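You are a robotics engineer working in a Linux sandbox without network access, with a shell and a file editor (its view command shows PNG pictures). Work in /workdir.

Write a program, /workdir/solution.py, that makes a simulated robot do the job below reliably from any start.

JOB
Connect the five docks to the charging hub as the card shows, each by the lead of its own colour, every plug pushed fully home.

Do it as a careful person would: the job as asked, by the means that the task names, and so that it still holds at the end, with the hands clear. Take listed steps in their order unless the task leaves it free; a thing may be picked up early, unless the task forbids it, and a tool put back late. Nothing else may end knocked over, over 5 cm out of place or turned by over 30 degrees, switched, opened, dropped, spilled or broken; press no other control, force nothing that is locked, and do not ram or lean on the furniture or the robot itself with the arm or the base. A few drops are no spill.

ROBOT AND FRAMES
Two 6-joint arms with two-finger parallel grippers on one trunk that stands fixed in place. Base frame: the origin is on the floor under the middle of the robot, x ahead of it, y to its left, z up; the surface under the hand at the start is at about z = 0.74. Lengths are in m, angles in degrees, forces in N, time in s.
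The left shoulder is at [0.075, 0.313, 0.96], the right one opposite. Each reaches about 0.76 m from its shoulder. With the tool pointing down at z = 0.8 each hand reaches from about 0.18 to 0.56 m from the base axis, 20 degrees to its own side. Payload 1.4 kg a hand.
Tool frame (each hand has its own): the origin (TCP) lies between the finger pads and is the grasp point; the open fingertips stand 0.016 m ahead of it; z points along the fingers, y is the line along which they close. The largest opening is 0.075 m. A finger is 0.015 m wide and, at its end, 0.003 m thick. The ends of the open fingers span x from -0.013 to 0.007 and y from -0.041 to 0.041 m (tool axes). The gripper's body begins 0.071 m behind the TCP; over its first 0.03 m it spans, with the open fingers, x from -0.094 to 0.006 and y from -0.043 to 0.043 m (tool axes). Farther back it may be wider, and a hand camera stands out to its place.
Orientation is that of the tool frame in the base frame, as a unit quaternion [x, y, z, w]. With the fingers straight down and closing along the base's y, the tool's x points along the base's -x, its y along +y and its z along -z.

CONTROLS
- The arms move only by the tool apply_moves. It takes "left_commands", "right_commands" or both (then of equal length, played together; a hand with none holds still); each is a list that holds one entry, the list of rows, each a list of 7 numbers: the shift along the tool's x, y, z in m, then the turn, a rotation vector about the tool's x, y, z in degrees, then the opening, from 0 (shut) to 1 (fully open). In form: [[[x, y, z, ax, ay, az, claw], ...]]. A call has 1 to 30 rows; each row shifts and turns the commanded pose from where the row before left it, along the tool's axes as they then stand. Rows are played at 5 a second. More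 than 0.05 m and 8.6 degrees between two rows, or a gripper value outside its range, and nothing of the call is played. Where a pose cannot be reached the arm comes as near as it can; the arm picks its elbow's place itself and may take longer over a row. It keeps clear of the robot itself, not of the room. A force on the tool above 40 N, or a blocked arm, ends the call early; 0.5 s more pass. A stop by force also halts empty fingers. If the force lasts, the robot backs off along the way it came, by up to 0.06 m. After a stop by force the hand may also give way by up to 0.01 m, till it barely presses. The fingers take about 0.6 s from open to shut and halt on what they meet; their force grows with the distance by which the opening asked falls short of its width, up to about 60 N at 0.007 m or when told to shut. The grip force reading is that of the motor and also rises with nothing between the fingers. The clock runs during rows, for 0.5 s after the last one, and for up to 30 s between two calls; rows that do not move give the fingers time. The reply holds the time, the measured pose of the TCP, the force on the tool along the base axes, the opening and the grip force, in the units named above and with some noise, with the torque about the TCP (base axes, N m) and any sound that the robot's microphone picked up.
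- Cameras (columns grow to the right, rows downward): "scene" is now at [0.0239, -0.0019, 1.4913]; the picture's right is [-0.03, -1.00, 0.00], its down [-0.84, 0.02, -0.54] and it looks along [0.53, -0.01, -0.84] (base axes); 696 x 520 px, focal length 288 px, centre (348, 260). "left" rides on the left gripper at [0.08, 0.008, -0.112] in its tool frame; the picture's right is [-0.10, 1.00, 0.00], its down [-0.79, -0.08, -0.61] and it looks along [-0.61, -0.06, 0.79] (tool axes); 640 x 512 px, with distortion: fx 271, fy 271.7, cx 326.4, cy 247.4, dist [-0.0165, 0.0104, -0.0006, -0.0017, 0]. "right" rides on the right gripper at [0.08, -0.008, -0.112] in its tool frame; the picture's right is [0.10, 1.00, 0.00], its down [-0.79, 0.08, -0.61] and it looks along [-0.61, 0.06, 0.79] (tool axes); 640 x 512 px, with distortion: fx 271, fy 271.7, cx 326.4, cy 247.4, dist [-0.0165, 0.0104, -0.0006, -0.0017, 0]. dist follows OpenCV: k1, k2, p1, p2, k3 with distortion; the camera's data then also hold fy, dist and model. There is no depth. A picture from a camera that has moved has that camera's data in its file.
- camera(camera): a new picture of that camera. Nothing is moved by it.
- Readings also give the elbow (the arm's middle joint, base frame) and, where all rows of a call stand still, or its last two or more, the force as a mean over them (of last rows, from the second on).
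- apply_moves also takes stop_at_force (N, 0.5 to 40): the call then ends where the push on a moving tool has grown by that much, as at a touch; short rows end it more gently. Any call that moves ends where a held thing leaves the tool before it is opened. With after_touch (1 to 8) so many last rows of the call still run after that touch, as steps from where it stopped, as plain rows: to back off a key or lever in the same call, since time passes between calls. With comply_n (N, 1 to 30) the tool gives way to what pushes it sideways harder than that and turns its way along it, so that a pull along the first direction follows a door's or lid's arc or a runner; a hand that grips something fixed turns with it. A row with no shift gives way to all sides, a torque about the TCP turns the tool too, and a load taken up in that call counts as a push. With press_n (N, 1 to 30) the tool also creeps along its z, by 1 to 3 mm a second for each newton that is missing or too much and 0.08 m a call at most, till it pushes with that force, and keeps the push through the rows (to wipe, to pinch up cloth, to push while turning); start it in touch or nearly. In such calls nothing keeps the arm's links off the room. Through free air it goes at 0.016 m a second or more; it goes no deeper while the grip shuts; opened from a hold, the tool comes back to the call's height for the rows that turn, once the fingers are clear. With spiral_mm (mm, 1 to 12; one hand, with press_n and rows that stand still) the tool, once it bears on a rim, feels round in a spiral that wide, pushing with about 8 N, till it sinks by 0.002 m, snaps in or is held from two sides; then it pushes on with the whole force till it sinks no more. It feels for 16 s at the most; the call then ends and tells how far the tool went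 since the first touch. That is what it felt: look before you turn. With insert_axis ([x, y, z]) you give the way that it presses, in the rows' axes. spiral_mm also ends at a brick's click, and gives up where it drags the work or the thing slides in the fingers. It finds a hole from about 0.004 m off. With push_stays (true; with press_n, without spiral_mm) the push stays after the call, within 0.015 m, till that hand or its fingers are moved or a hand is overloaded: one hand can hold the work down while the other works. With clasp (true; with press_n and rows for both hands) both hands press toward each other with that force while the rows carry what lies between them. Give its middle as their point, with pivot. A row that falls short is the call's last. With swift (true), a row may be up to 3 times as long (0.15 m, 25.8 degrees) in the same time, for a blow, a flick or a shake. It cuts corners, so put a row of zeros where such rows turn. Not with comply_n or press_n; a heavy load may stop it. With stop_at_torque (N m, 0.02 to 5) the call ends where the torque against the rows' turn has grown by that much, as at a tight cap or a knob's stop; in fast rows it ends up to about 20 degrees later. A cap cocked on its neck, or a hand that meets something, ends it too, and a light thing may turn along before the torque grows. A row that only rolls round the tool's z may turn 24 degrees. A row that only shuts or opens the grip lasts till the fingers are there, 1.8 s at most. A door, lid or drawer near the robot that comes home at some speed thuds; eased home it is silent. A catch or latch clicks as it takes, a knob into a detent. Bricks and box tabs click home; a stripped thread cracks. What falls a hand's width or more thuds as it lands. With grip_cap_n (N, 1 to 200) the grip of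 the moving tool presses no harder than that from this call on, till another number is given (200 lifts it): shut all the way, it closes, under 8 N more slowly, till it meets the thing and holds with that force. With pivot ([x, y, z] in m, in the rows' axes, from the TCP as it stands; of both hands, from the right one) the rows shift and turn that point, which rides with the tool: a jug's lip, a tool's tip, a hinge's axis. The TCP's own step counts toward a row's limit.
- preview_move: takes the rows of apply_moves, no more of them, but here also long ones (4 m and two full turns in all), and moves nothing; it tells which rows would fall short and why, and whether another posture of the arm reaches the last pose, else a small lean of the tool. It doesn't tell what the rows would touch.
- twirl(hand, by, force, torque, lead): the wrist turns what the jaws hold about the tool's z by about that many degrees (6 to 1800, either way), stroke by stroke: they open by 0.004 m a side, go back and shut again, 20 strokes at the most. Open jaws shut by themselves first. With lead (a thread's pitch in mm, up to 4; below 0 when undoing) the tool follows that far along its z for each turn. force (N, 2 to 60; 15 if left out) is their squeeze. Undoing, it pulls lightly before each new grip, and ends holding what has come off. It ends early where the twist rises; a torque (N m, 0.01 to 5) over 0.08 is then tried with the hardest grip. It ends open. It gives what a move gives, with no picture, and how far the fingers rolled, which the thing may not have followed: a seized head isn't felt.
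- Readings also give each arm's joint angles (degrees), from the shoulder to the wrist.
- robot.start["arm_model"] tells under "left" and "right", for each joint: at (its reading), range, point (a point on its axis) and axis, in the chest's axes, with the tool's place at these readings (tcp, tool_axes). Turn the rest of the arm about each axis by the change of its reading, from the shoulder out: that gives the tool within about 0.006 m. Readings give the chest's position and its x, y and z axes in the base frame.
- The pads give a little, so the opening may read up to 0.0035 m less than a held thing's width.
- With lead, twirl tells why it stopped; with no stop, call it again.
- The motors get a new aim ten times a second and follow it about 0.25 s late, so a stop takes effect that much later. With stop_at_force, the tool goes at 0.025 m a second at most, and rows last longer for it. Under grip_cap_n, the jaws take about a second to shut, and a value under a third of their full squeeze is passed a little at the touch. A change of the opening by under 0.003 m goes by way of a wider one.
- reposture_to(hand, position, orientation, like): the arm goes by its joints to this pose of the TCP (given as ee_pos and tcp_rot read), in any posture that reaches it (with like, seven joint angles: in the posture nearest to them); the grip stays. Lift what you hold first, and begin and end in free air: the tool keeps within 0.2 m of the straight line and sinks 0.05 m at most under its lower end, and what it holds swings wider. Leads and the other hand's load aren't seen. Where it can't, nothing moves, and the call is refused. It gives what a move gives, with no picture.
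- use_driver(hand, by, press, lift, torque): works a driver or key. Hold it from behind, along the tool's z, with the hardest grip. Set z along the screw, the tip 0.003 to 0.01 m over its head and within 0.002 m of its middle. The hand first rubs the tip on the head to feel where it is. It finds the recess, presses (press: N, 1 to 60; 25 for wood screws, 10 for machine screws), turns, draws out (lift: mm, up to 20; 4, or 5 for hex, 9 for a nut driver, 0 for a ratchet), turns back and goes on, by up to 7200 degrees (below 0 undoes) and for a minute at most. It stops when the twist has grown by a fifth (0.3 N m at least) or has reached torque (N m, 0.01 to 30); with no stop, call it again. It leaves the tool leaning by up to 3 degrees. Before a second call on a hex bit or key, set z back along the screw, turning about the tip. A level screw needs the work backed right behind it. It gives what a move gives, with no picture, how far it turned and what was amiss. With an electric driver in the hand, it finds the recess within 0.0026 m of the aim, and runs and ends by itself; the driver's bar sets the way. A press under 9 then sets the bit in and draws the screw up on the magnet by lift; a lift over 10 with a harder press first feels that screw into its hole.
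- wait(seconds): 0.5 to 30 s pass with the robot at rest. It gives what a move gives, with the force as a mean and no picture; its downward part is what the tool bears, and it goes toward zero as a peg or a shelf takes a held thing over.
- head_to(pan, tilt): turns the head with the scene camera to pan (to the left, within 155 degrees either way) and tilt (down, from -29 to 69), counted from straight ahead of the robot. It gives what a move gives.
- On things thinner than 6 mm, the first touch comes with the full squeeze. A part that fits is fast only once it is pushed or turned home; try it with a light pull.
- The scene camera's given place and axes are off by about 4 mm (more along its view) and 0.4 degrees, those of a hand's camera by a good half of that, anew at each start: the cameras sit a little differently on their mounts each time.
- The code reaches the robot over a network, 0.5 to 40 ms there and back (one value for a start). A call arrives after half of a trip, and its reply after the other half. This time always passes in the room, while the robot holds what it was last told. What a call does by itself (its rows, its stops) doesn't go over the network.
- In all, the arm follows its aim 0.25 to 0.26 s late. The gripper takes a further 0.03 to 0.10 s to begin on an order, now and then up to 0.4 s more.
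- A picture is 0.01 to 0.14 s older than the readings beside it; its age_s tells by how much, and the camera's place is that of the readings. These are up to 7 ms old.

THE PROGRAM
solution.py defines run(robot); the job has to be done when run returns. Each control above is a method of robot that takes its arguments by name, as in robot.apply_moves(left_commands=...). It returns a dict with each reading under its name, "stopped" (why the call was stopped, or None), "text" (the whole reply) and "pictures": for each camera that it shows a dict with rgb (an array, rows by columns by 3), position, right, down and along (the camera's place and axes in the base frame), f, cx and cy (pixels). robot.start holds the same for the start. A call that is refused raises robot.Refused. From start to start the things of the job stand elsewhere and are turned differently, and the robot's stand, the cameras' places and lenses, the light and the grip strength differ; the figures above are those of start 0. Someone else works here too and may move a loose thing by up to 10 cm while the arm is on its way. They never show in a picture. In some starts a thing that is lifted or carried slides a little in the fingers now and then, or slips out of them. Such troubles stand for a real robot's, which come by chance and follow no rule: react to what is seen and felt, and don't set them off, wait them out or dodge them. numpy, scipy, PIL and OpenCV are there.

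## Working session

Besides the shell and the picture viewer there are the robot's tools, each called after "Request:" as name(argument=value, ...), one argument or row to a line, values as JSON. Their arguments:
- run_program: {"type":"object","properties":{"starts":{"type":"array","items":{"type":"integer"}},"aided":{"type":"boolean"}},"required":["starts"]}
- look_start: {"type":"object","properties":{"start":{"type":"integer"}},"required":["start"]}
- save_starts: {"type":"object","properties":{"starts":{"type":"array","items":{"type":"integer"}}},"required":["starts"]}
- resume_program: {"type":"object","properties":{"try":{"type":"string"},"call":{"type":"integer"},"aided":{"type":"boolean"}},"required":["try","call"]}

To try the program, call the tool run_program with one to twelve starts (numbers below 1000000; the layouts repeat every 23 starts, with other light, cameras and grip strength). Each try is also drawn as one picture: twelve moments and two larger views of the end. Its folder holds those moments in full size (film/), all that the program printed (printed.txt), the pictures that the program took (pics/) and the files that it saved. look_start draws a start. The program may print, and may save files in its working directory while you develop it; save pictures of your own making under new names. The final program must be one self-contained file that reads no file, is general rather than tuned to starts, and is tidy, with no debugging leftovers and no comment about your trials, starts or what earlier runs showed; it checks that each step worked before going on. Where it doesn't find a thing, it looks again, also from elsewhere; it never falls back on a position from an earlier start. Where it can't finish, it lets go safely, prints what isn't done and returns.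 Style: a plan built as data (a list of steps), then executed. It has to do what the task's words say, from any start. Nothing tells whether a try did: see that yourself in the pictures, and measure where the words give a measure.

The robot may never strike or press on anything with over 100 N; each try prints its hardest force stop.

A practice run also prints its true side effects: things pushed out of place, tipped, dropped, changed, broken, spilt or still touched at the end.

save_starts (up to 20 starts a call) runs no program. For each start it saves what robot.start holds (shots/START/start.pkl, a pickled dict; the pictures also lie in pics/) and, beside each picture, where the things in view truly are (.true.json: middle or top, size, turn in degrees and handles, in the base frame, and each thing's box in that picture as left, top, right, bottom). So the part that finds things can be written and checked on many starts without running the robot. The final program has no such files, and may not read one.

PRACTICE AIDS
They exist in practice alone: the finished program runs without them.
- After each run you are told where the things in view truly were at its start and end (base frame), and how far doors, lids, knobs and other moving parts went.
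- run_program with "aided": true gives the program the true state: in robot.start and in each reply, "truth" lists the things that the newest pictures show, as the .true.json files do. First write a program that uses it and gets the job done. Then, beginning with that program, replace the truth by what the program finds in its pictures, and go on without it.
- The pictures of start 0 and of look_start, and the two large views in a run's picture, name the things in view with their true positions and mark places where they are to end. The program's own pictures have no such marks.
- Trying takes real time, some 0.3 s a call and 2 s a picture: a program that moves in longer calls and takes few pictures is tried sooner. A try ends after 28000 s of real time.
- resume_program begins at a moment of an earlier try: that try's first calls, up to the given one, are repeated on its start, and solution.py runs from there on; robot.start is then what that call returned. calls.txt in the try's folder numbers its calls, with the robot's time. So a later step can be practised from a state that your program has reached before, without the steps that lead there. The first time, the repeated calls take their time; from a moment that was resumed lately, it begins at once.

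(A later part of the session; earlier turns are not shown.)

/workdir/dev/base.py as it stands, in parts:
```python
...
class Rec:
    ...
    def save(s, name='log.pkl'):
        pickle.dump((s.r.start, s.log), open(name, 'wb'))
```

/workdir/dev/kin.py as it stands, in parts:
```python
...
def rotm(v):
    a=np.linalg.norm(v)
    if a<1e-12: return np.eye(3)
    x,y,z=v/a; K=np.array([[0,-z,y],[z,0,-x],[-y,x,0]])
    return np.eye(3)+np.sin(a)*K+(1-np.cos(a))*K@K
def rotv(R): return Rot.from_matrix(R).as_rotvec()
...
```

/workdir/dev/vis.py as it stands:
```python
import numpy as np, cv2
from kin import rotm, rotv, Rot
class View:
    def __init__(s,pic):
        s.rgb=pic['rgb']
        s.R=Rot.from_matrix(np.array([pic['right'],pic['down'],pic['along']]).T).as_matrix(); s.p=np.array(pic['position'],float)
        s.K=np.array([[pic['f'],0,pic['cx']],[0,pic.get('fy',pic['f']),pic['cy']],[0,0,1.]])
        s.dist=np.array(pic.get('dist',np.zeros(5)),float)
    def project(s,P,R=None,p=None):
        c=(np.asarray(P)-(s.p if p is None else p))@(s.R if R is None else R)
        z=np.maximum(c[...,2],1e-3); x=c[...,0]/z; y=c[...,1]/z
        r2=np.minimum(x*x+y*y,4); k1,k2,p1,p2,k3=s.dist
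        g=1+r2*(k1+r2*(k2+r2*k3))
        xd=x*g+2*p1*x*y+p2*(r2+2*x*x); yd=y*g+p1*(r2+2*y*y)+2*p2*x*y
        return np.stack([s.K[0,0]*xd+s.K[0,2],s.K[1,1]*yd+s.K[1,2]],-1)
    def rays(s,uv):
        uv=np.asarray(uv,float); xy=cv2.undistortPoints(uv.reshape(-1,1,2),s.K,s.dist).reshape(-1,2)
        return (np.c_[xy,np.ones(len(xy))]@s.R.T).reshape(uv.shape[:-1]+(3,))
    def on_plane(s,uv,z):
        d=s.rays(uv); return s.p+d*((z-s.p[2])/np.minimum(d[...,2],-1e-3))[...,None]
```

View /workdir/dev/v.png

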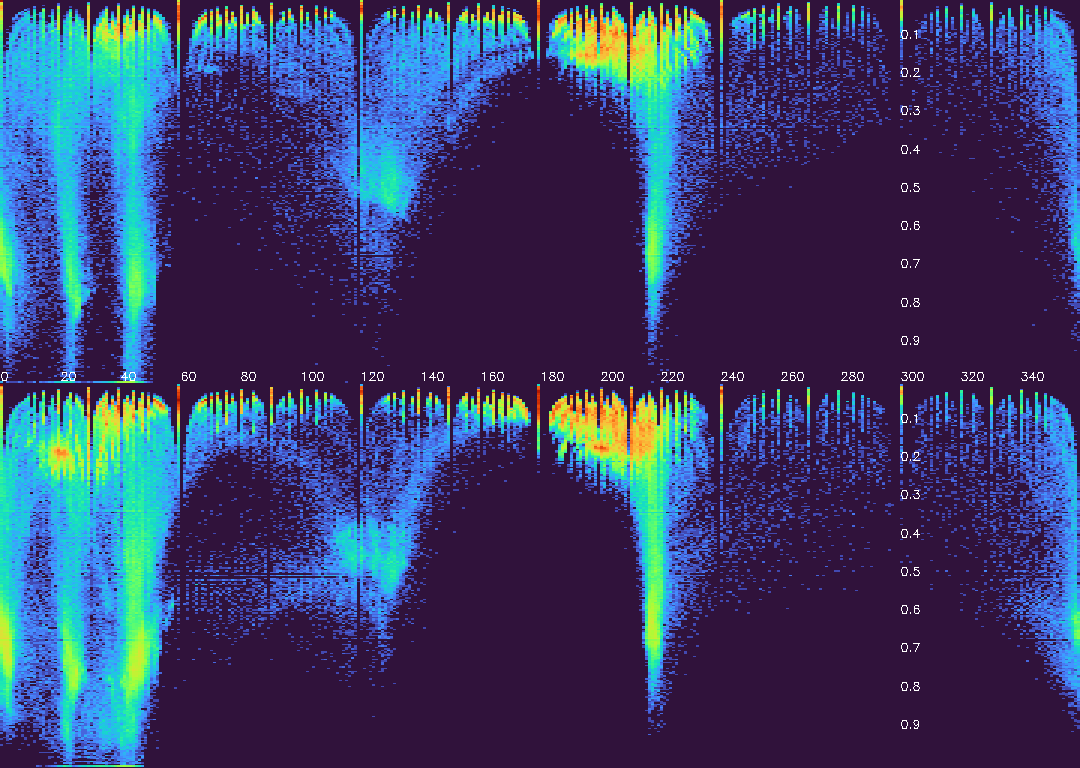

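```bash
cd /workdir; cat >> dev/vis.py <<'E'

HUES={'blue':(216,18,0.66),'red':(0,12,0.68),'yellow':(45,11,0.74),'orange':(23,9,0.76),'green':(125,28,0.47)}
def balanced(rgb):
    im=rgb.astype(np.float32)
    px=im[::4,::4].reshape(-1,3); hi=px.max(1); lo=px.min(1)
    ok=(hi>90)&(hi<245)&(hi-lo<0.22*hi)
    px=px[ok]; 
    g=np.median(px/px.mean(1,keepdims=True),axis=0) if ok.sum()>200 else np.ones(3)
    return im/g.astype(np.float32)
def colour_maps(im):
    hsv=cv2.cvtColor(im/255,cv2.COLOR_RGB2HSV); out={}
    lit=np.clip((hsv[...,2]-0.06)/0.08,0,1)
    for c,(h,w,s) in HUES.items():
        d=np.abs((hsv[...,0]-h+180)%360-180)
        out[c]=np.clip((1.25*w-d)/(0.5*w),0,1)*np.clip((hsv[...,1]/s-0.3)/0.5,0,1)*lit
    return out
def sample(im,uv):
    uv=np.asarray(uv,np.float32); sh=uv.shape[:-1]
    m=uv.reshape(-1,2); n=len(m); pad=(-n)%256
    m=np.vstack([m,np.zeros((pad,2),np.float32)]).reshape(-1,256,2)
    o=cv2.remap(im,m,None,cv2.INTER_LINEAR)
    return o.reshape((-1,)+im.shape[2:])[:n].reshape(sh+im.shape[2:])
def outline(centre,R,size,r,eye,gap):
    """silhouette of rounded box: local inner points (sign pattern), outward dirs"""
    half=np.asarray(size)/2-r; e=R.T@(eye-centre); P=[];M=[]
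    for a in range(3):
        b,c=(a+1)%3,(a+2)%3
        for sb in (-1,1):
            for sc in (-1,1):
                p=np.zeros(3); p[b]=sb*half[b]; p[c]=sc*half[c]
                v=p-e; m=np.zeros(3); m[b],m[c]=v[c],-v[b]; m/=np.linalg.norm(m)+1e-12
                if m[b]*sb+m[c]*sc<0: m=-m
                if m[b]*sb<0 or m[c]*sc<0: continue
                n=max(2,int(2*half[a]/gap))
                q=np.tile(p,(n,1)); q[:,a]=((np.arange(n)+0.5)/n*2-1)*half[a]
                P.append(np.c_[q/half,np.full(n,a)]); M.append(np.tile(m,(n,1)))
    return np.vstack(P),np.vstack(M)
def hidden(eye,P,lo,hi):
    d=P-eye; d=np.where(np.abs(d)<1e-9,1e-9,d)
    t1=(lo-eye)/d; t2=(hi-eye)/d
    a=np.minimum(t1,t2).max(1); b=np.maximum(t1,t2).min(1)
    return (a<b)&(a<1)&(b>0)
def find_edges(im,memb,uv,n,reach):
    t=np.arange(-reach-4,reach+4.01,0.5); tan=n[:,::-1]*[1,-1]
    pts=uv[:,None,None]+t[None,:,None,None]*n[:,None,None]+np.array([-1,0,1])[None,None,:,None]*tan[:,None,None]
    m=sample(memb,pts).mean(2); c=sample(im,pts).mean(2)
    k=np.arange(8,len(t)-8); ins=k[:,None]-np.arange(2,7); out=k[:,None]+np.arange(2,7)
    step=m[:,ins].mean(2)-m[:,out].mean(2)+0.25*(m[:,k-1]-m[:,k+1])
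    b=np.argmax(step-0.25*(t[k]/reach)**2,1); i=np.arange(len(uv)); q=step[i,b]
    d=c[i[:,None],ins[b]].mean(1)-c[i[:,None],out[b]].mean(1)
    a=np.einsum('nmc,nc->nm',c,d); g=np.zeros_like(a); g[:,1:-1]=a[:,:-2]-a[:,2:]
    win=k[b][:,None]+np.arange(-3,4); j=win[i,np.argmax(g[i[:,None],win],1)]
    w=np.maximum(g[i[:,None],j[:,None]+np.arange(-2,3)]-0.4*g[i,j][:,None],0)
    off=t[j]+0.5*(w*np.arange(-2,3)).sum(1)/(w.sum(1)+1e-9)
    return off,q
def grip_mask(v,p,R,gap,grow=7):
    m=np.zeros(v.rgb.shape[:2],np.uint8)
    parts=[[(x,y,z) for x in (-0.094,0.010) for y in (-0.046,0.046) for z in (-0.066,-0.10)]+[(x,y,-0.2) for x in (-0.08,-0.01) for y in (-0.03,0.03)]]
    for s in (-1,1):
        g=gap/2
        parts.append([(x,s*(g+y),z) for x,y,z in [(0.008,0,0.016),(0.008,0.003,0.016),(-0.013,0,0.016),(-0.013,0.003,0.016),(0.008,0.008,-0.01),(0.008,0.025,-0.062),(-0.06,0.025,-0.062),(0.008,0,-0.07),(-0.06,0,-0.07)]])
    for q in parts:
        uv=v.project(np.array(q)@R.T+p)
        cv2.fillConvexPoly(m,cv2.convexHull(np.clip(uv,-3000,3000).astype(np.int32)),1)
    return cv2.dilate(m,cv2.getStructuringElement(cv2.MORPH_ELLIPSE,(2*grow+1,2*grow+1)))
E
cat > dev/fit1.py <<'E'
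import sys; sys.path.insert(0,'dev')
from vis import *
from kin import *
import pickle
from scipy.optimize import least_squares
np.set_printoptions(linewidth=200,suppress=True,precision=4)
DY={'blue':0.302,'red':0.222,'yellow':0.142,'orange':-0.142,'green':-0.222}
def load(run):
    st,log=pickle.load(open(f'runs/{run}/log.pkl','rb')); out=[]; last=st
    for n,kw,r in log:
        if n=='camera' and kw['camera']!='scene':
            h=kw['camera']; v=View(r['pictures'][h]); v.h=h; v.read=last; v.run=run
            v.tp=np.array(last[h+'_ee_pos']); v.tR=Rot.from_quat(last[h+'_tcp_rot']).as_matrix()
            v.im=balanced(v.rgb); v.maps=colour_maps(v.im); v.mask=grip_mask(v,v.tp,v.tR,last[h+'_finger_gap']); v.p0=v.p.copy(); v.R0=v.R.copy()
            out.append(v)
        elif 'left_ee_pos' in r: last=r
    return out
def coarse(v,O,dims):
    D,W,H,r=dims; best=(-1,)
    pts=[]
    for c,y in DY.items():
        g=np.array([(0,a*W/2,b*H) for a in np.linspace(-.9,.9,7) for b in np.linspace(.08,.95,5)]+[(x*D,a*W/2,H) for a in np.linspace(-.9,.9,7) for x in (0.15,0.3)])+O+[0,y,0]
        o=np.array([(-x,a*W/2,0) for a in np.linspace(-.9,.9,7) for x in (0.003,0.008)]+[(0,a*(W/2+0.003),b*H) for a in (-1,1) for b in (0.1,0.4,0.7)])+O+[0,y,0]
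        pts.append((c,np.vstack([g,o]),np.r_[np.ones(len(g)),-np.ones(len(o))]))
    sh=np.stack(np.meshgrid(np.arange(-24,25,2),np.arange(-30,31,2)),-1).reshape(-1,2)
    maps={c:cv2.GaussianBlur(np.where(v.mask>0,0.3,m).astype(np.float32),(0,0),1.5) for c,m in v.maps.items()}
    for roll in np.radians(np.arange(-6,6.1,1.5)):
      for yaw in np.radians([-4,0,4]):
        Q=rotm(np.array([roll,0,yaw])); R=Q@v.R0; p=v.tp+Q@(v.p0-v.tp); sc=np.zeros(len(sh))
        for c,P,w in pts:
            uv=v.project(P,R,p); sc+=(sample(maps[c],uv[None]+sh[:,None])-0.3)@w
        i=np.argmax(sc)
        if sc[i]>best[0]: best=(sc[i],R,p,sh[i])
    _,R,p,s=best
    v.R=R@rotm(np.array([s[1],-s[0],0])/v.K[0,0]*0.85); v.p=p
def measure(v,O,dims,reach):
    D,W,H,r=dims; obs=[]
    boxes={c:(O+[0,y-W/2,0],O+[D,y+W/2,H]) for c,y in DY.items()}; boxes['hub']=(O+[0,-0.09,0],O+[0.08,0.09,0.052])
    for c,y in DY.items():
        ctr=O+[D/2,y,H/2]; S,M=outline(ctr,np.eye(3),dims[:3],r,v.p,0.004)
        P=ctr+S[:,:3]*(np.array(dims[:3])/2-r)+r*M
        uv=v.project(P); n=v.project(P+1e-4*M)-uv
        t=v.project(P+1e-4*np.eye(3)[S[:,3].astype(int)])-uv; t/=np.linalg.norm(t,axis=1)[:,None]+1e-12; n-=t*(n*t).sum(1)[:,None]; n/=np.linalg.norm(n,axis=1)[:,None]+1e-12
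        ok=(uv>6).all(1)&(uv<np.array(v.rgb.shape[1::-1])-7).all(1)&((P-v.p)@v.R[:,2]>0.03)&(sample(v.mask,uv)==0)&~((S[:,0]>0.1)&(S[:,2]>0.99))
        for k,(lo,hi) in boxes.items():
            if k!=c: ok&=~hidden(v.p,P,lo-0.001,hi+0.001)
        if ok.sum()<1: continue
        off,q=find_edges(v.im,v.maps[c],uv[ok],n[ok],reach); g=q>0.5
        obs.append(np.c_[np.full(g.sum(),y),S[ok][g,:3],M[ok][g],(uv[ok]+off[:,None]*n[ok])[g],n[ok][g]])
    return np.vstack(obs) if obs else np.zeros((0,11))
def resid(v,x,O,dims,ob):
    D,W,H,r=dims
    P=O+np.c_[np.full(len(ob),D/2),ob[:,0],np.full(len(ob),H/2)]+ob[:,1:4]*(np.array(dims[:3])/2-r)+r*ob[:,4:7]
    Q=rotm(x[3:]); uv=v.project(P,Q@v.R0,v.tp+x[:3]+Q@(v.p0-v.tp))
    return ((uv-ob[:,7:9])*ob[:,9:11]).sum(1)
def getx(v):
    Q=v.R@v.R0.T; return np.r_[v.p-v.tp-Q@(v.p0-v.tp),rotv(Q)]
def setx(v,x):
    Q=rotm(x[3:]); v.R=Q@v.R0; v.p=v.tp+x[:3]+Q@(v.p0-v.tp)
PRI=np.r_[[1/0.015]*3,[1/0.08]*3]
def refine(v,O,dims,reaches):
    for reach in reaches:
        v.ob=measure(v,O,dims,reach)
        if len(v.ob)<20: return
        s=least_squares(lambda x:np.r_[resid(v,x,O,dims,v.ob),x*PRI*0.5],getx(v),loss='cauchy',f_scale=max(0.5,reach/4),x_scale=0.01,max_nfev=20); setx(v,s.x)
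def draw(v,O,dims):
    im=cv2.resize(v.rgb[:,:,::-1],None,fx=2,fy=2,interpolation=cv2.INTER_CUBIC)
    im[cv2.resize(cv2.morphologyEx(v.mask,cv2.MORPH_GRADIENT,np.ones((2,2))),None,fx=2,fy=2)>0]=(255,0,255)
    if len(v.ob):
      r=resid(v,getx(v),O,dims,v.ob)
      for o,e in zip(v.ob,r):
        a=(o[7:9]+0.25)*2; cv2.line(im,tuple(a.round().astype(int)),tuple((a+o[9:11]*e*6).round().astype(int)),(255,255,255) if abs(e)<1 else (255,0,255),1)
    return im[::-1,::-1][200:700]
if __name__=='__main__':
    V=load('005_start21'); V=V[:12]+V[-16:-4]
    O=np.array([0.485,-0.07,0.74]); dims=np.array([0.105,0.062,0.046,0.003])
    for v in V: coarse(v,O,dims); refine(v,O,dims,(12,8,6,4))
    for it in range(4):
        def cost(d):
            out=[]
            for v in V:
                x=getx(v); r0=resid(v,x,O,d,v.ob); Jm=np.array([(resid(v,x+e*1e-6,O,d,v.ob)-r0)/1e-6 for e in np.eye(6)]).T
                w=v.w; out.append(w*(r0-Jm@np.linalg.lstsq(Jm*w[:,None],r0*w,rcond=None)[0]))
            return np.concatenate(out)
        for v in V: v.w=1/np.sqrt(1+(resid(v,getx(v),O,dims,v.ob)/(2,1,.6,.5)[it])**2)
        s=least_squares(cost,dims,x_scale=0.001,diff_step=1e-3,max_nfev=5); dims=s.x; print(dims,np.sqrt(np.mean(s.fun**2)))
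        for v in V: refine(v,O,dims,(6,3))
    for v in V:
        x=getx(v); r=resid(v,x,O,dims,v.ob); print(v.h,v.tp,len(v.ob),'%.2f'%np.median(np.abs(r)),(x[:3]*1000).round(1),np.degrees(x[3:]).round(2))
    cv2.imwrite('dev/v.png',np.vstack([draw(V[i],O,dims) for i in (2,13,18)]))
E
time python3 dev/fit1.py
```

```text
[0.1029 0.0629 0.0445 0.0013] 0.5565658930393095
[0.1019 0.0635 0.0443 0.001 ] 0.3634924832633419
[0.1018 0.0641 0.0446 0.0017] 0.26549777618731163
[0.1018 0.0646 0.045  0.0023] 0.23009760563691833
right [ 0.4319 -0.2904  0.7843] 51 0.14 [ 2.4 -1.2  4.3] [2.13 0.06 1.81]
right [ 0.3686 -0.2471  0.8766] 136 0.47 [-12.2 -11.6 -10.7] [ 4.03 -6.58  4.92]
right [ 0.4318 -0.2153  0.7841] 62 0.26 [-11.9 -11.    3.8] [ 4.77 -4.    7.93]
right [ 0.3472 -0.165   0.8182] 200 0.11 [ 1.3 -0.6  2.9] [1.67 0.04 0.73]
right [ 0.434  -0.1344  0.7859] 129 0.08 [ 0.2 -1.7  2.4] [1.33 0.31 1.34]
right [ 0.3704 -0.0986  0.7872] 112 0.10 [ 1.8 -1.5  2. ] [1.37 0.47 0.92]
right [ 0.4352 -0.0744  0.7873] 130 0.10 [ 1.  -2.7  1.1] [1.2  0.49 1.38]
right [ 0.3511 -0.0339  0.8515] 227 0.16 [ 1.3 -1.  -0.2] [1.21 0.8  0.88]
right [0.436  0.0275 0.7885] 121 0.11 [ 0.9 -4.6 -1.7] [0.89 0.98 1.18]
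right [ 0.3411 -0.0967  0.8213] 95 0.11 [0.6 1.1 1.8] [1.52 0.49 0.89]
right [ 0.4437 -0.2002  0.7932] 84 0.12 [-0.1  0.3  3.4] [ 1.42 -0.25  1.51]
right [ 0.3816 -0.2988  0.8153] 72 0.10 [2.5 0.7 2.5] [ 1.78 -1.41  1.86]
left [0.4312 0.2325 0.7841] 85 0.15 [ 6.7  4.  -2. ] [-2.75  0.33  1.07]
left [0.3875 0.1953 0.8458] 114 0.32 [10.2  2.4  3.4] [-1.58  2.42  2.62]
left [0.4428 0.1495 0.7911] 99 0.22 [ 7.4  3.6 -2.3] [-2.15  0.43  1.81]
left [0.3394 0.116  0.8666] 118 0.11 [ 6.7  3.4 -4.6] [-1.64  0.09  2.32]
left [0.4382 0.0705 0.7913] 103 0.13 [ 8.4  4.9 -3.9] [-2.01  0.91  1.81]
left [0.3637 0.0213 0.8497] 179 0.18 [ 6.8  2.4 -4.4] [-1.77  0.87  1.59]
left [ 0.4324 -0.0048  0.7859] 119 0.14 [ 6.6  4.3 -5. ] [-1.88  0.8   1.26]
left [ 0.3329 -0.0341  0.8298] 188 0.19 [ 8.6  5.2 -5.8] [-1.19  0.62  2.29]
left [ 0.4333 -0.0773  0.7885] 115 0.15 [ 7.4  6.2 -6. ] [-1.81  1.14  1.28]
left [0.3736 0.0243 0.8593] 158 0.13 [ 6.6  2.3 -4.5] [-1.44  0.55  2.12]
left [0.4369 0.1173 0.783 ] 114 0.20 [ 6.   2.7 -3.5] [-2.14  0.97  1.63]
left [0.385  0.2173 0.8349] 105 0.13 [ 7.6  2.6 -1.9] [-2.52  0.26  1.33]
real	0m27.513s
user	0m14.434s
sys	0m13.335s
```

View /workdir/dev/v.png

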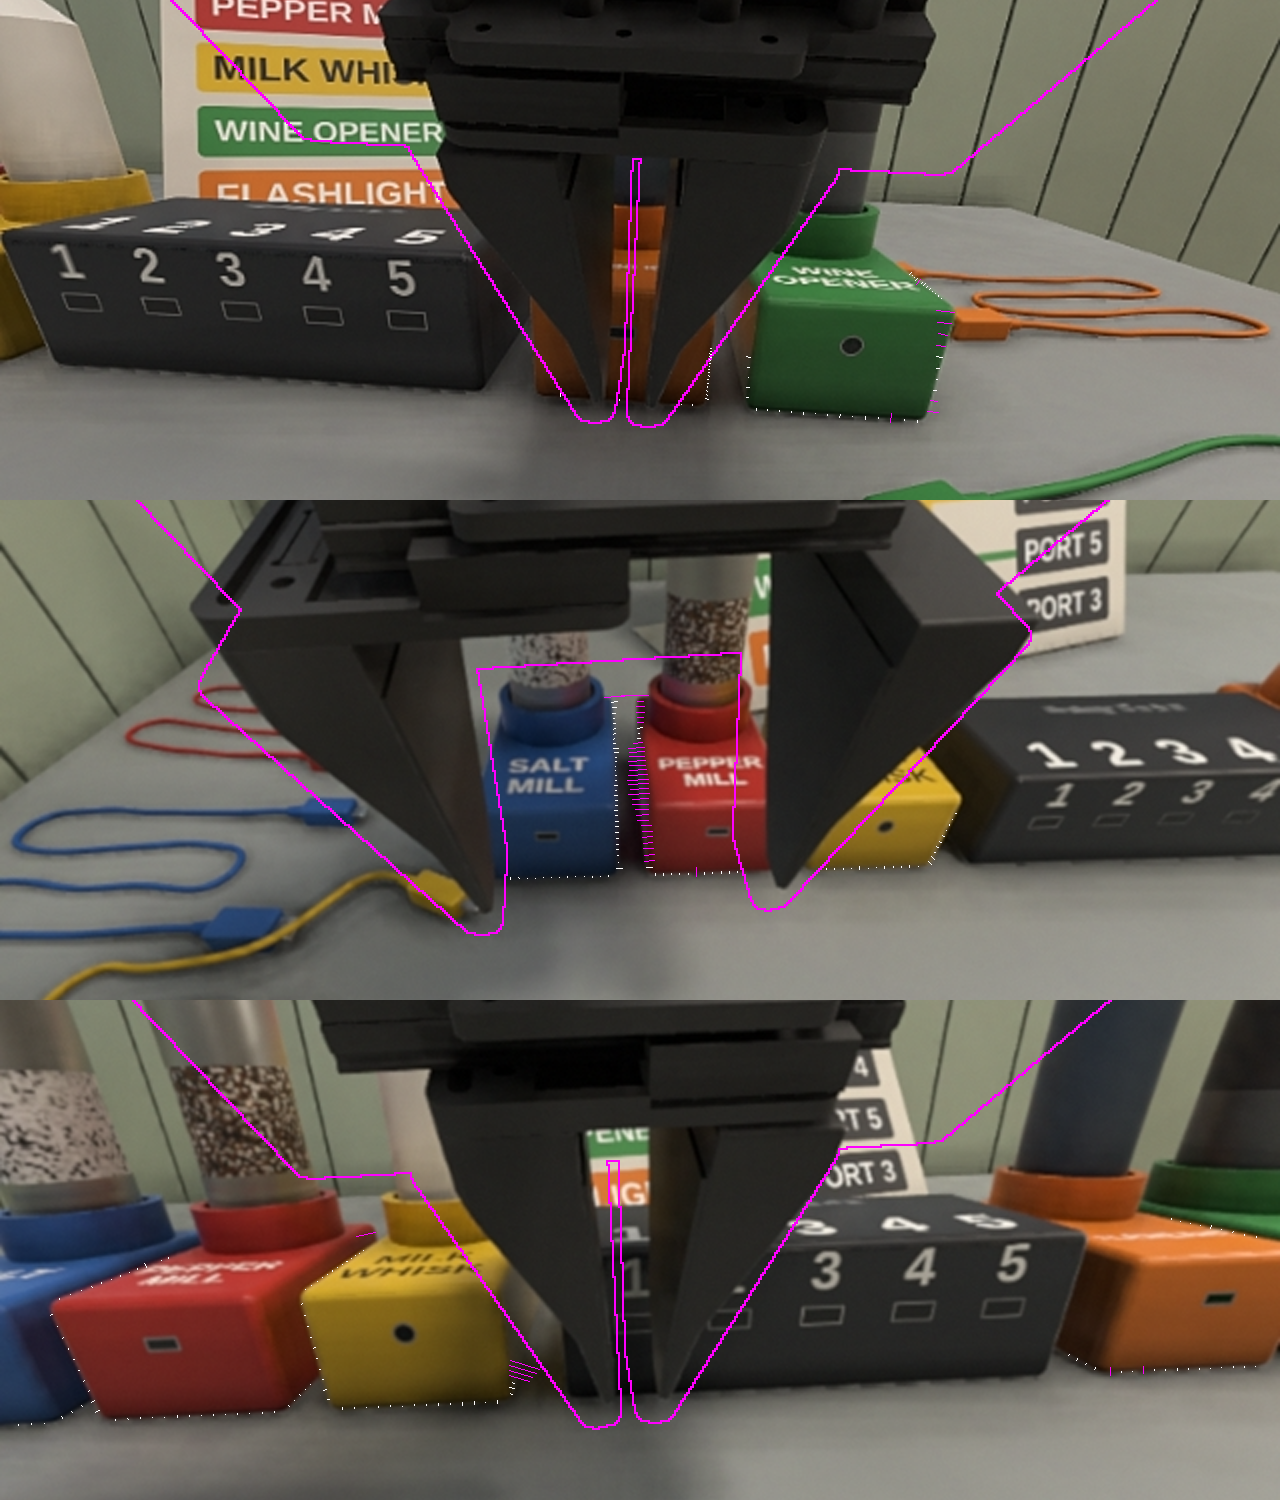

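```bash
cd /workdir; export OMP_NUM_THREADS=1 OPENBLAS_NUM_THREADS=1; cat > dev/fit2.py <<'E'
import sys; sys.path.insert(0,'dev')
from fit1 import *
cv2.setNumThreads(1)
V=[]
O=np.array([0.485,-0.07,0.74]); dims=np.array([0.102,0.066,0.046,0.003])
for run in ('005_start21','005_start10','005_start8'):
    W=load(run); W=W[:12]+W[-16:-4]
    for v in W: coarse(v,O,dims); refine(v,O,dims,(12,8,6,4))
    for h in ('left','right'):
        med=np.median([getx(v) for v in W if v.h==h],axis=0)
        for v in W:
            if v.h==h: setx(v,med); refine(v,O,dims,(7,4,3))
    V+=W
V=[v for v in V if len(v.ob)>90]
for it in range(8):
    def cost(d):
        out=[]
        for v in V:
            x=getx(v); r0=resid(v,x,O,d,v.ob); w=v.w; out.append(w*(r0-v.Jm@np.linalg.lstsq(v.Jm*w[:,None],r0*w,rcond=None)[0]))
        return np.concatenate(out)
    for v in V:
        x=getx(v); r0=resid(v,x,O,dims,v.ob); v.Jm=np.array([(resid(v,x+e*1e-6,O,dims,v.ob)-r0)/1e-6 for e in np.eye(6)]).T
        v.w=1/np.sqrt(1+(r0/.5)**2)
    s=least_squares(cost,dims,x_scale=0.001,diff_step=1e-3,max_nfev=5); dims=s.x; print(dims,np.sqrt(np.mean(s.fun**2)))
    for v in V: refine(v,O,dims,(3,))
res=0.00025
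yy,zz=np.meshgrid(np.arange(0.345,-0.265,-res),np.arange(0.06,-0.004,-res))
Pf=np.stack([0*yy,yy,zz],-1)+O
acc=0;wt=0
for v in V:
    uv=v.project(Pf); d=np.linalg.norm(Pf-v.p,axis=-1); w=((uv>2).all(-1)&(uv[...,0]<637)&(uv[...,1]<509))*(1-sample(v.mask,uv))/d**6
    acc=acc+sample(v.im,uv)*w[...,None]; wt=wt+w
im=np.clip(acc/(wt[...,None]+1e-9)*1.5,0,255).astype(np.uint8)
np.save('dev/front.npy',acc/(wt[...,None]+1e-9))
im=np.ascontiguousarray(im[:,:,::-1])
for y in np.arange(0.34,-0.26,-0.01): u=int(round((0.345-y)/res)); cv2.line(im,(u,0),(u,6),(255,0,255)); cv2.putText(im,'%d'%round(y*1000),(u-8,18),0,0.3,(255,0,255))
for z in np.arange(0,0.06,0.01):
    for u in range(0,2440,305): w=int(round((0.06-z)/res)); cv2.line(im,(u,w),(u+10,w),(255,0,255))
cv2.imwrite('dev/v.png',cv2.resize(np.vstack([im[:,:1220],im[:,1220:2440]]),None,fx=1.5,fy=1.5))
pickle.dump([(v.run,v.h,v.tp,getx(v)) for v in V],open('dev/poses.pkl','wb'))
E
time python3 dev/fit2.py
```

```text
[0.1042 0.0657 0.0457 0.0035] 0.21221727177538738
[0.1054 0.0655 0.0456 0.0035] 0.21635471771685294
[0.107  0.0654 0.0455 0.0034] 0.2181399997438803
[0.1083 0.0654 0.0455 0.0034] 0.21785619460435438
[0.1088 0.0653 0.0455 0.0033] 0.2178337358466532
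[0.109  0.0653 0.0454 0.0033] 0.21760458712002712
[0.109  0.0653 0.0454 0.0033] 0.21758538739627192
[0.109  0.0653 0.0454 0.0032] 0.21755799551454422
real	1m40.060s
user	0m46.371s
sys	0m52.697s
```

View /workdir/dev/v.png

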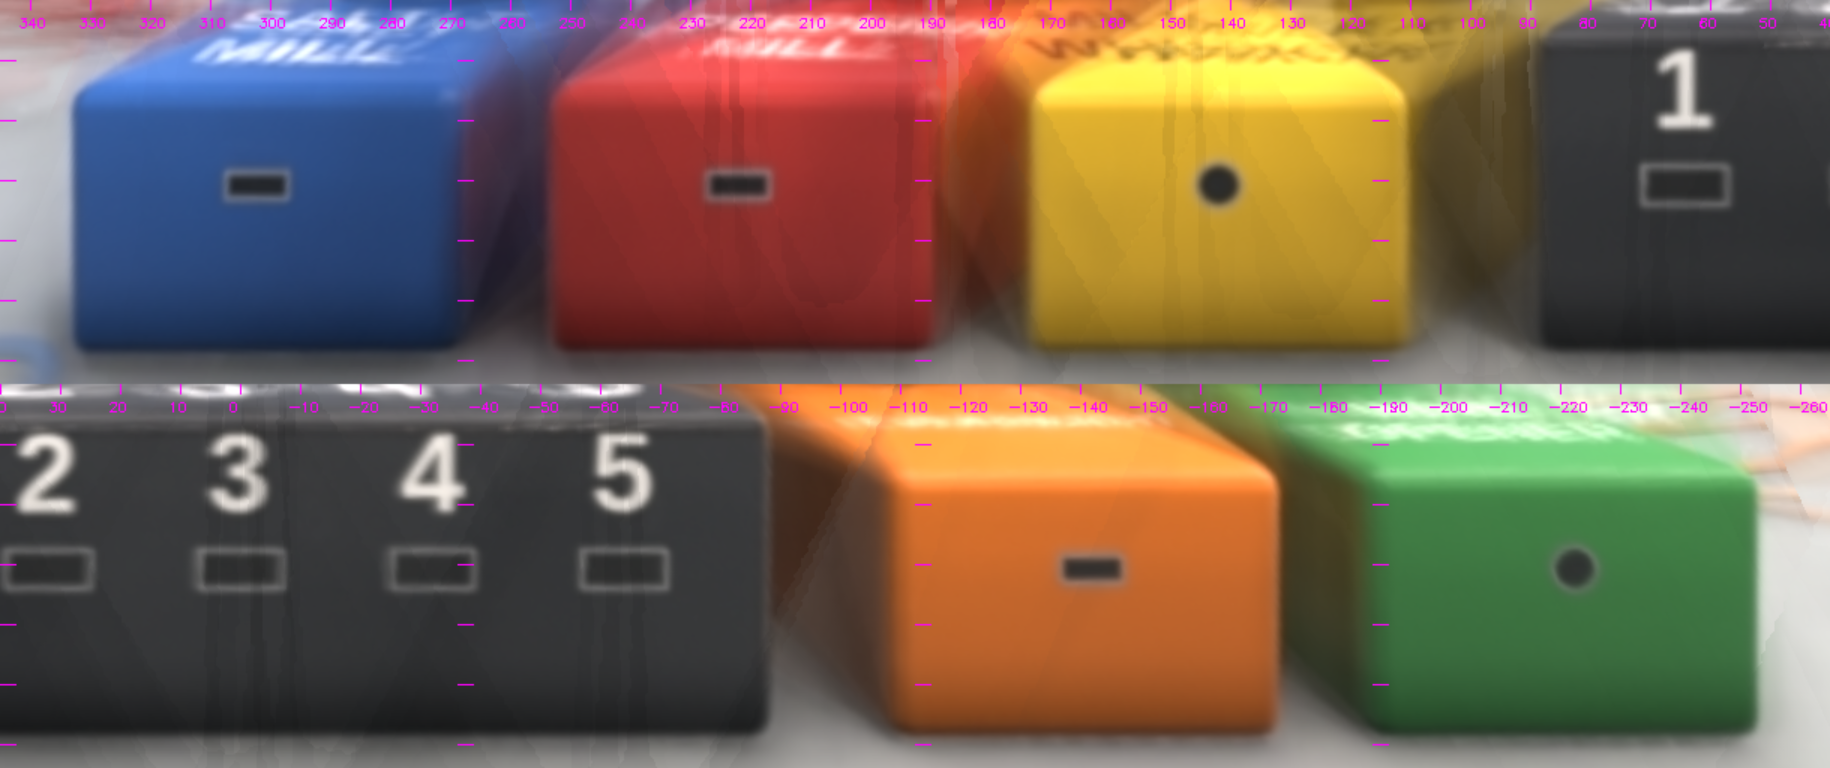

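```bash
cd /workdir; cat > dev/env.sh <<'E'
export OMP_NUM_THREADS=1 OPENBLAS_NUM_THREADS=1 MALLOC_MMAP_THRESHOLD_=1000000000 MALLOC_TRIM_THRESHOLD_=2000000000 PYTHONPATH=/workdir/dev:/workdir PYTHONDONTWRITEBYTECODE=1
E
. dev/env.sh; cat > dev/t5.py <<'E'
import numpy as np, cv2
F=np.load('dev/front.npy').astype(np.float32); res=0.25
def cv(pts,c,y50): return [[(round((x-c)/6,1),round(50-(y-y50)/6-45,1)) for x,y in s] for s in pts]
G={1:cv([[(1662,70),(1686,56),(1688,56),(1688,122)],[(1662,123),(1709,123)]],1686,60),
2:cv([[(24,456),(30,444),(46,439),(62,444),(67,457),(60,470),(30,492),(23,507),(70,507)]],48,444),
3:cv([[(216,453),(224,442),(239,439),(254,443),(260,455),(252,468),(235,472),(254,476),(262,490),(255,504),(239,508),(223,504),(215,493)]],240,444),
4:cv([[(445,507),(445,440),(440,440),(406,492),(460,492)]],432,444),
5:cv([[(644,440),(605,440),(602,473),(612,467),(626,465),(640,471),(646,486),(640,502),(624,508),(608,504),(600,494)]],624,444)}
print(G)
def tmpl(strokes,w,half):
    S=4; n=[int(2*h/res*S)+S for h in half]; im=np.zeros((n[1],n[0]),np.uint8)
    for s in strokes:
        p=np.array([((u+half[0])/res*S+1.5,(half[1]-z)/res*S+1.5) for u,z in s])
        cv2.polylines(im,[(p*16).round().astype(np.int32)],False,255,int(round(w/res*S)),cv2.LINE_AA,4)
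    return cv2.GaussianBlur(cv2.resize(im.astype(np.float32),None,fx=1/S,fy=1/S,interpolation=cv2.INTER_AREA),(0,0),1.2)
def match(T,y,z,ch):
    u=int(round((345-y)/res)); v=int(round((60-z)/res)); h,w=T.shape
    P=ch[v-h//2-8:v+h//2+9,u-w//2-8:u+w//2+9]; S=cv2.matchTemplate(P,T,cv2.TM_CCOEFF_NORMED); j,i=np.unravel_index(S.argmax(),S.shape)
    pb=lambda a,b,c:0.5*(a-c)/(a-2*b+c)
    return round(float(S.max()),3),round(float(y-(i-8+pb(*S[j,i-1:i+2]))*res),2),round(float(z-(j-8+pb(*S[j-1:j+2,i]))*res),2)
mn=F.min(2); mx=F.max(2)
rect=lambda a,b:[[(-a,-b),(a,-b),(a,b),(-a,b),(-a,-b)]]
for k in range(1,6):
    y=(3-k)*32
    print(k,match(tmpl(G[k],2.2,(7,8)),y,45,mn), max((match(tmpl(rect(a,b),0.8,(9,5.5)),y,29.25,mn),a,b) for a in np.arange(6.6,7.6,.1).round(1) for b in np.arange(3,3.8,.1).round(1)))
circ=lambda r:[[(r*np.cos(t),r*np.sin(t)) for t in np.linspace(0,2*np.pi,33)]]
for y in (302,222,-142): print(y,max((match(tmpl(rect(a,b),0.8,(8,5)),y,29.25,mn),a,b) for a in np.arange(4.8,5.8,.1).round(1) for b in np.arange(2,2.8,.1).round(1)))
for y in (142,-222): print(y,max((match(tmpl(circ(a),0.8,(6,6)),y,29.25,mn),a) for a in np.arange(3.2,4.2,.1).round(1)))
print(mx[0:40,int((345-16)/res)].astype(int)); print(mx[225:250,int((345-16)/res)].astype(int));print(mx[150,int((345-95)/res):int((345-83)/res)].astype(int)); print(mx[150,int((345+83)/res):int((345+95)/res)].astype(int))
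E
python3 dev/t5.py
```

```text
Traceback (most recent call last):
  File "/workdir/dev/t5.py", line 1, in <module>
    import numpy as np, cv2
ModuleNotFoundError: No module named 'cv2'
```

```bash
cd /workdir; echo $PYTHONPATH; sed -i 's#PYTHONPATH=/workdir/dev:/workdir#PYTHONPATH=/workdir/dev:/workdir:$PYTHONPATH#' dev/env.sh; . dev/env.sh; python3 dev/t5.py
```

```text
{1: [[(-4.0, 3.3), (0.0, 5.7), (0.3, 5.7), (0.3, -5.3)], [(-4.0, -5.5), (3.8, -5.5)]], 2: [[(-4.0, 3.0), (-3.0, 5.0), (-0.3, 5.8), (2.3, 5.0), (3.2, 2.8), (2.0, 0.7), (-3.0, -3.0), (-4.2, -5.5), (3.7, -5.5)]], 3: [[(-4.0, 3.5), (-2.7, 5.3), (-0.2, 5.8), (2.3, 5.2), (3.3, 3.2), (2.0, 1.0), (-0.8, 0.3), (2.3, -0.3), (3.7, -2.7), (2.5, -5.0), (-0.2, -5.7), (-2.8, -5.0), (-4.2, -3.2)]], 4: [[(2.2, -5.5), (2.2, 5.7), (1.3, 5.7), (-4.3, -3.0), (4.7, -3.0)]], 5: [[(3.3, 5.7), (-3.2, 5.7), (-3.7, 0.2), (-2.0, 1.2), (0.3, 1.5), (2.7, 0.5), (3.7, -2.0), (2.7, -4.7), (0.0, -5.7), (-2.7, -5.0), (-4.0, -3.3)]]}
1 (0.951, 64.33, 45.43) ((0.935, 64.26, 29.26), np.float64(7.0), np.float64(3.2))
2 (0.938, 32.09, 45.28) ((0.92, 32.07, 29.25), np.float64(7.2), np.float64(3.2))
3 (0.925, 0.33, 45.26) ((0.913, 0.02, 29.23), np.float64(7.0), np.float64(3.2))
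4 (0.961, -31.85, 45.33) ((0.911, -32.03, 29.23), np.float64(6.8), np.float64(3.2))
5 (0.942, -63.83, 45.28) ((0.942, -63.93, 29.26), np.float64(7.0), np.float64(3.2))
302 ((0.936, 302.29, 29.23), np.float64(5.2), np.float64(2.3))
222 ((0.926, 222.04, 29.24), np.float64(5.2), np.float64(2.3))
-142 ((0.904, -141.89, 29.3), np.float64(5.3), np.float64(2.3))
142 ((0.89, 142.0, 29.3), np.float64(4.0))
-222 ((0.816, -222.35, 29.4), np.float64(3.8))
[ 96  95  97 101 101  99  96  88  81  76  74  72  70  69  67  65  64  63
  64  64  65  66  67  65  60  55  53  52  51  49  46  43  41  40  39  38
  39  39  39  40]
[21 21 20 20 21 22 25 29 34 40 46 52 57 60 63 65 68 70 68 70 72 74 76 78
 80]
[51 51 51 51 51 51 51 51 51 51 51 50 48 48 47 46 45 44 44 43 43 43 44 43
 42 41 39 38 37 36 38 36 35 35 35 35 35 35 35 35 35 35 35 35 35 35 35 35]
[38 38 38 38 38 38 38 38 38 38 37 37 37 38 39 41 43 46 47 48 47 46 45 43
 42 41 44 45 45 45 46 46 46 46 49 49 50 50 50 49 49 52 52 52 52 52 52 52]
```

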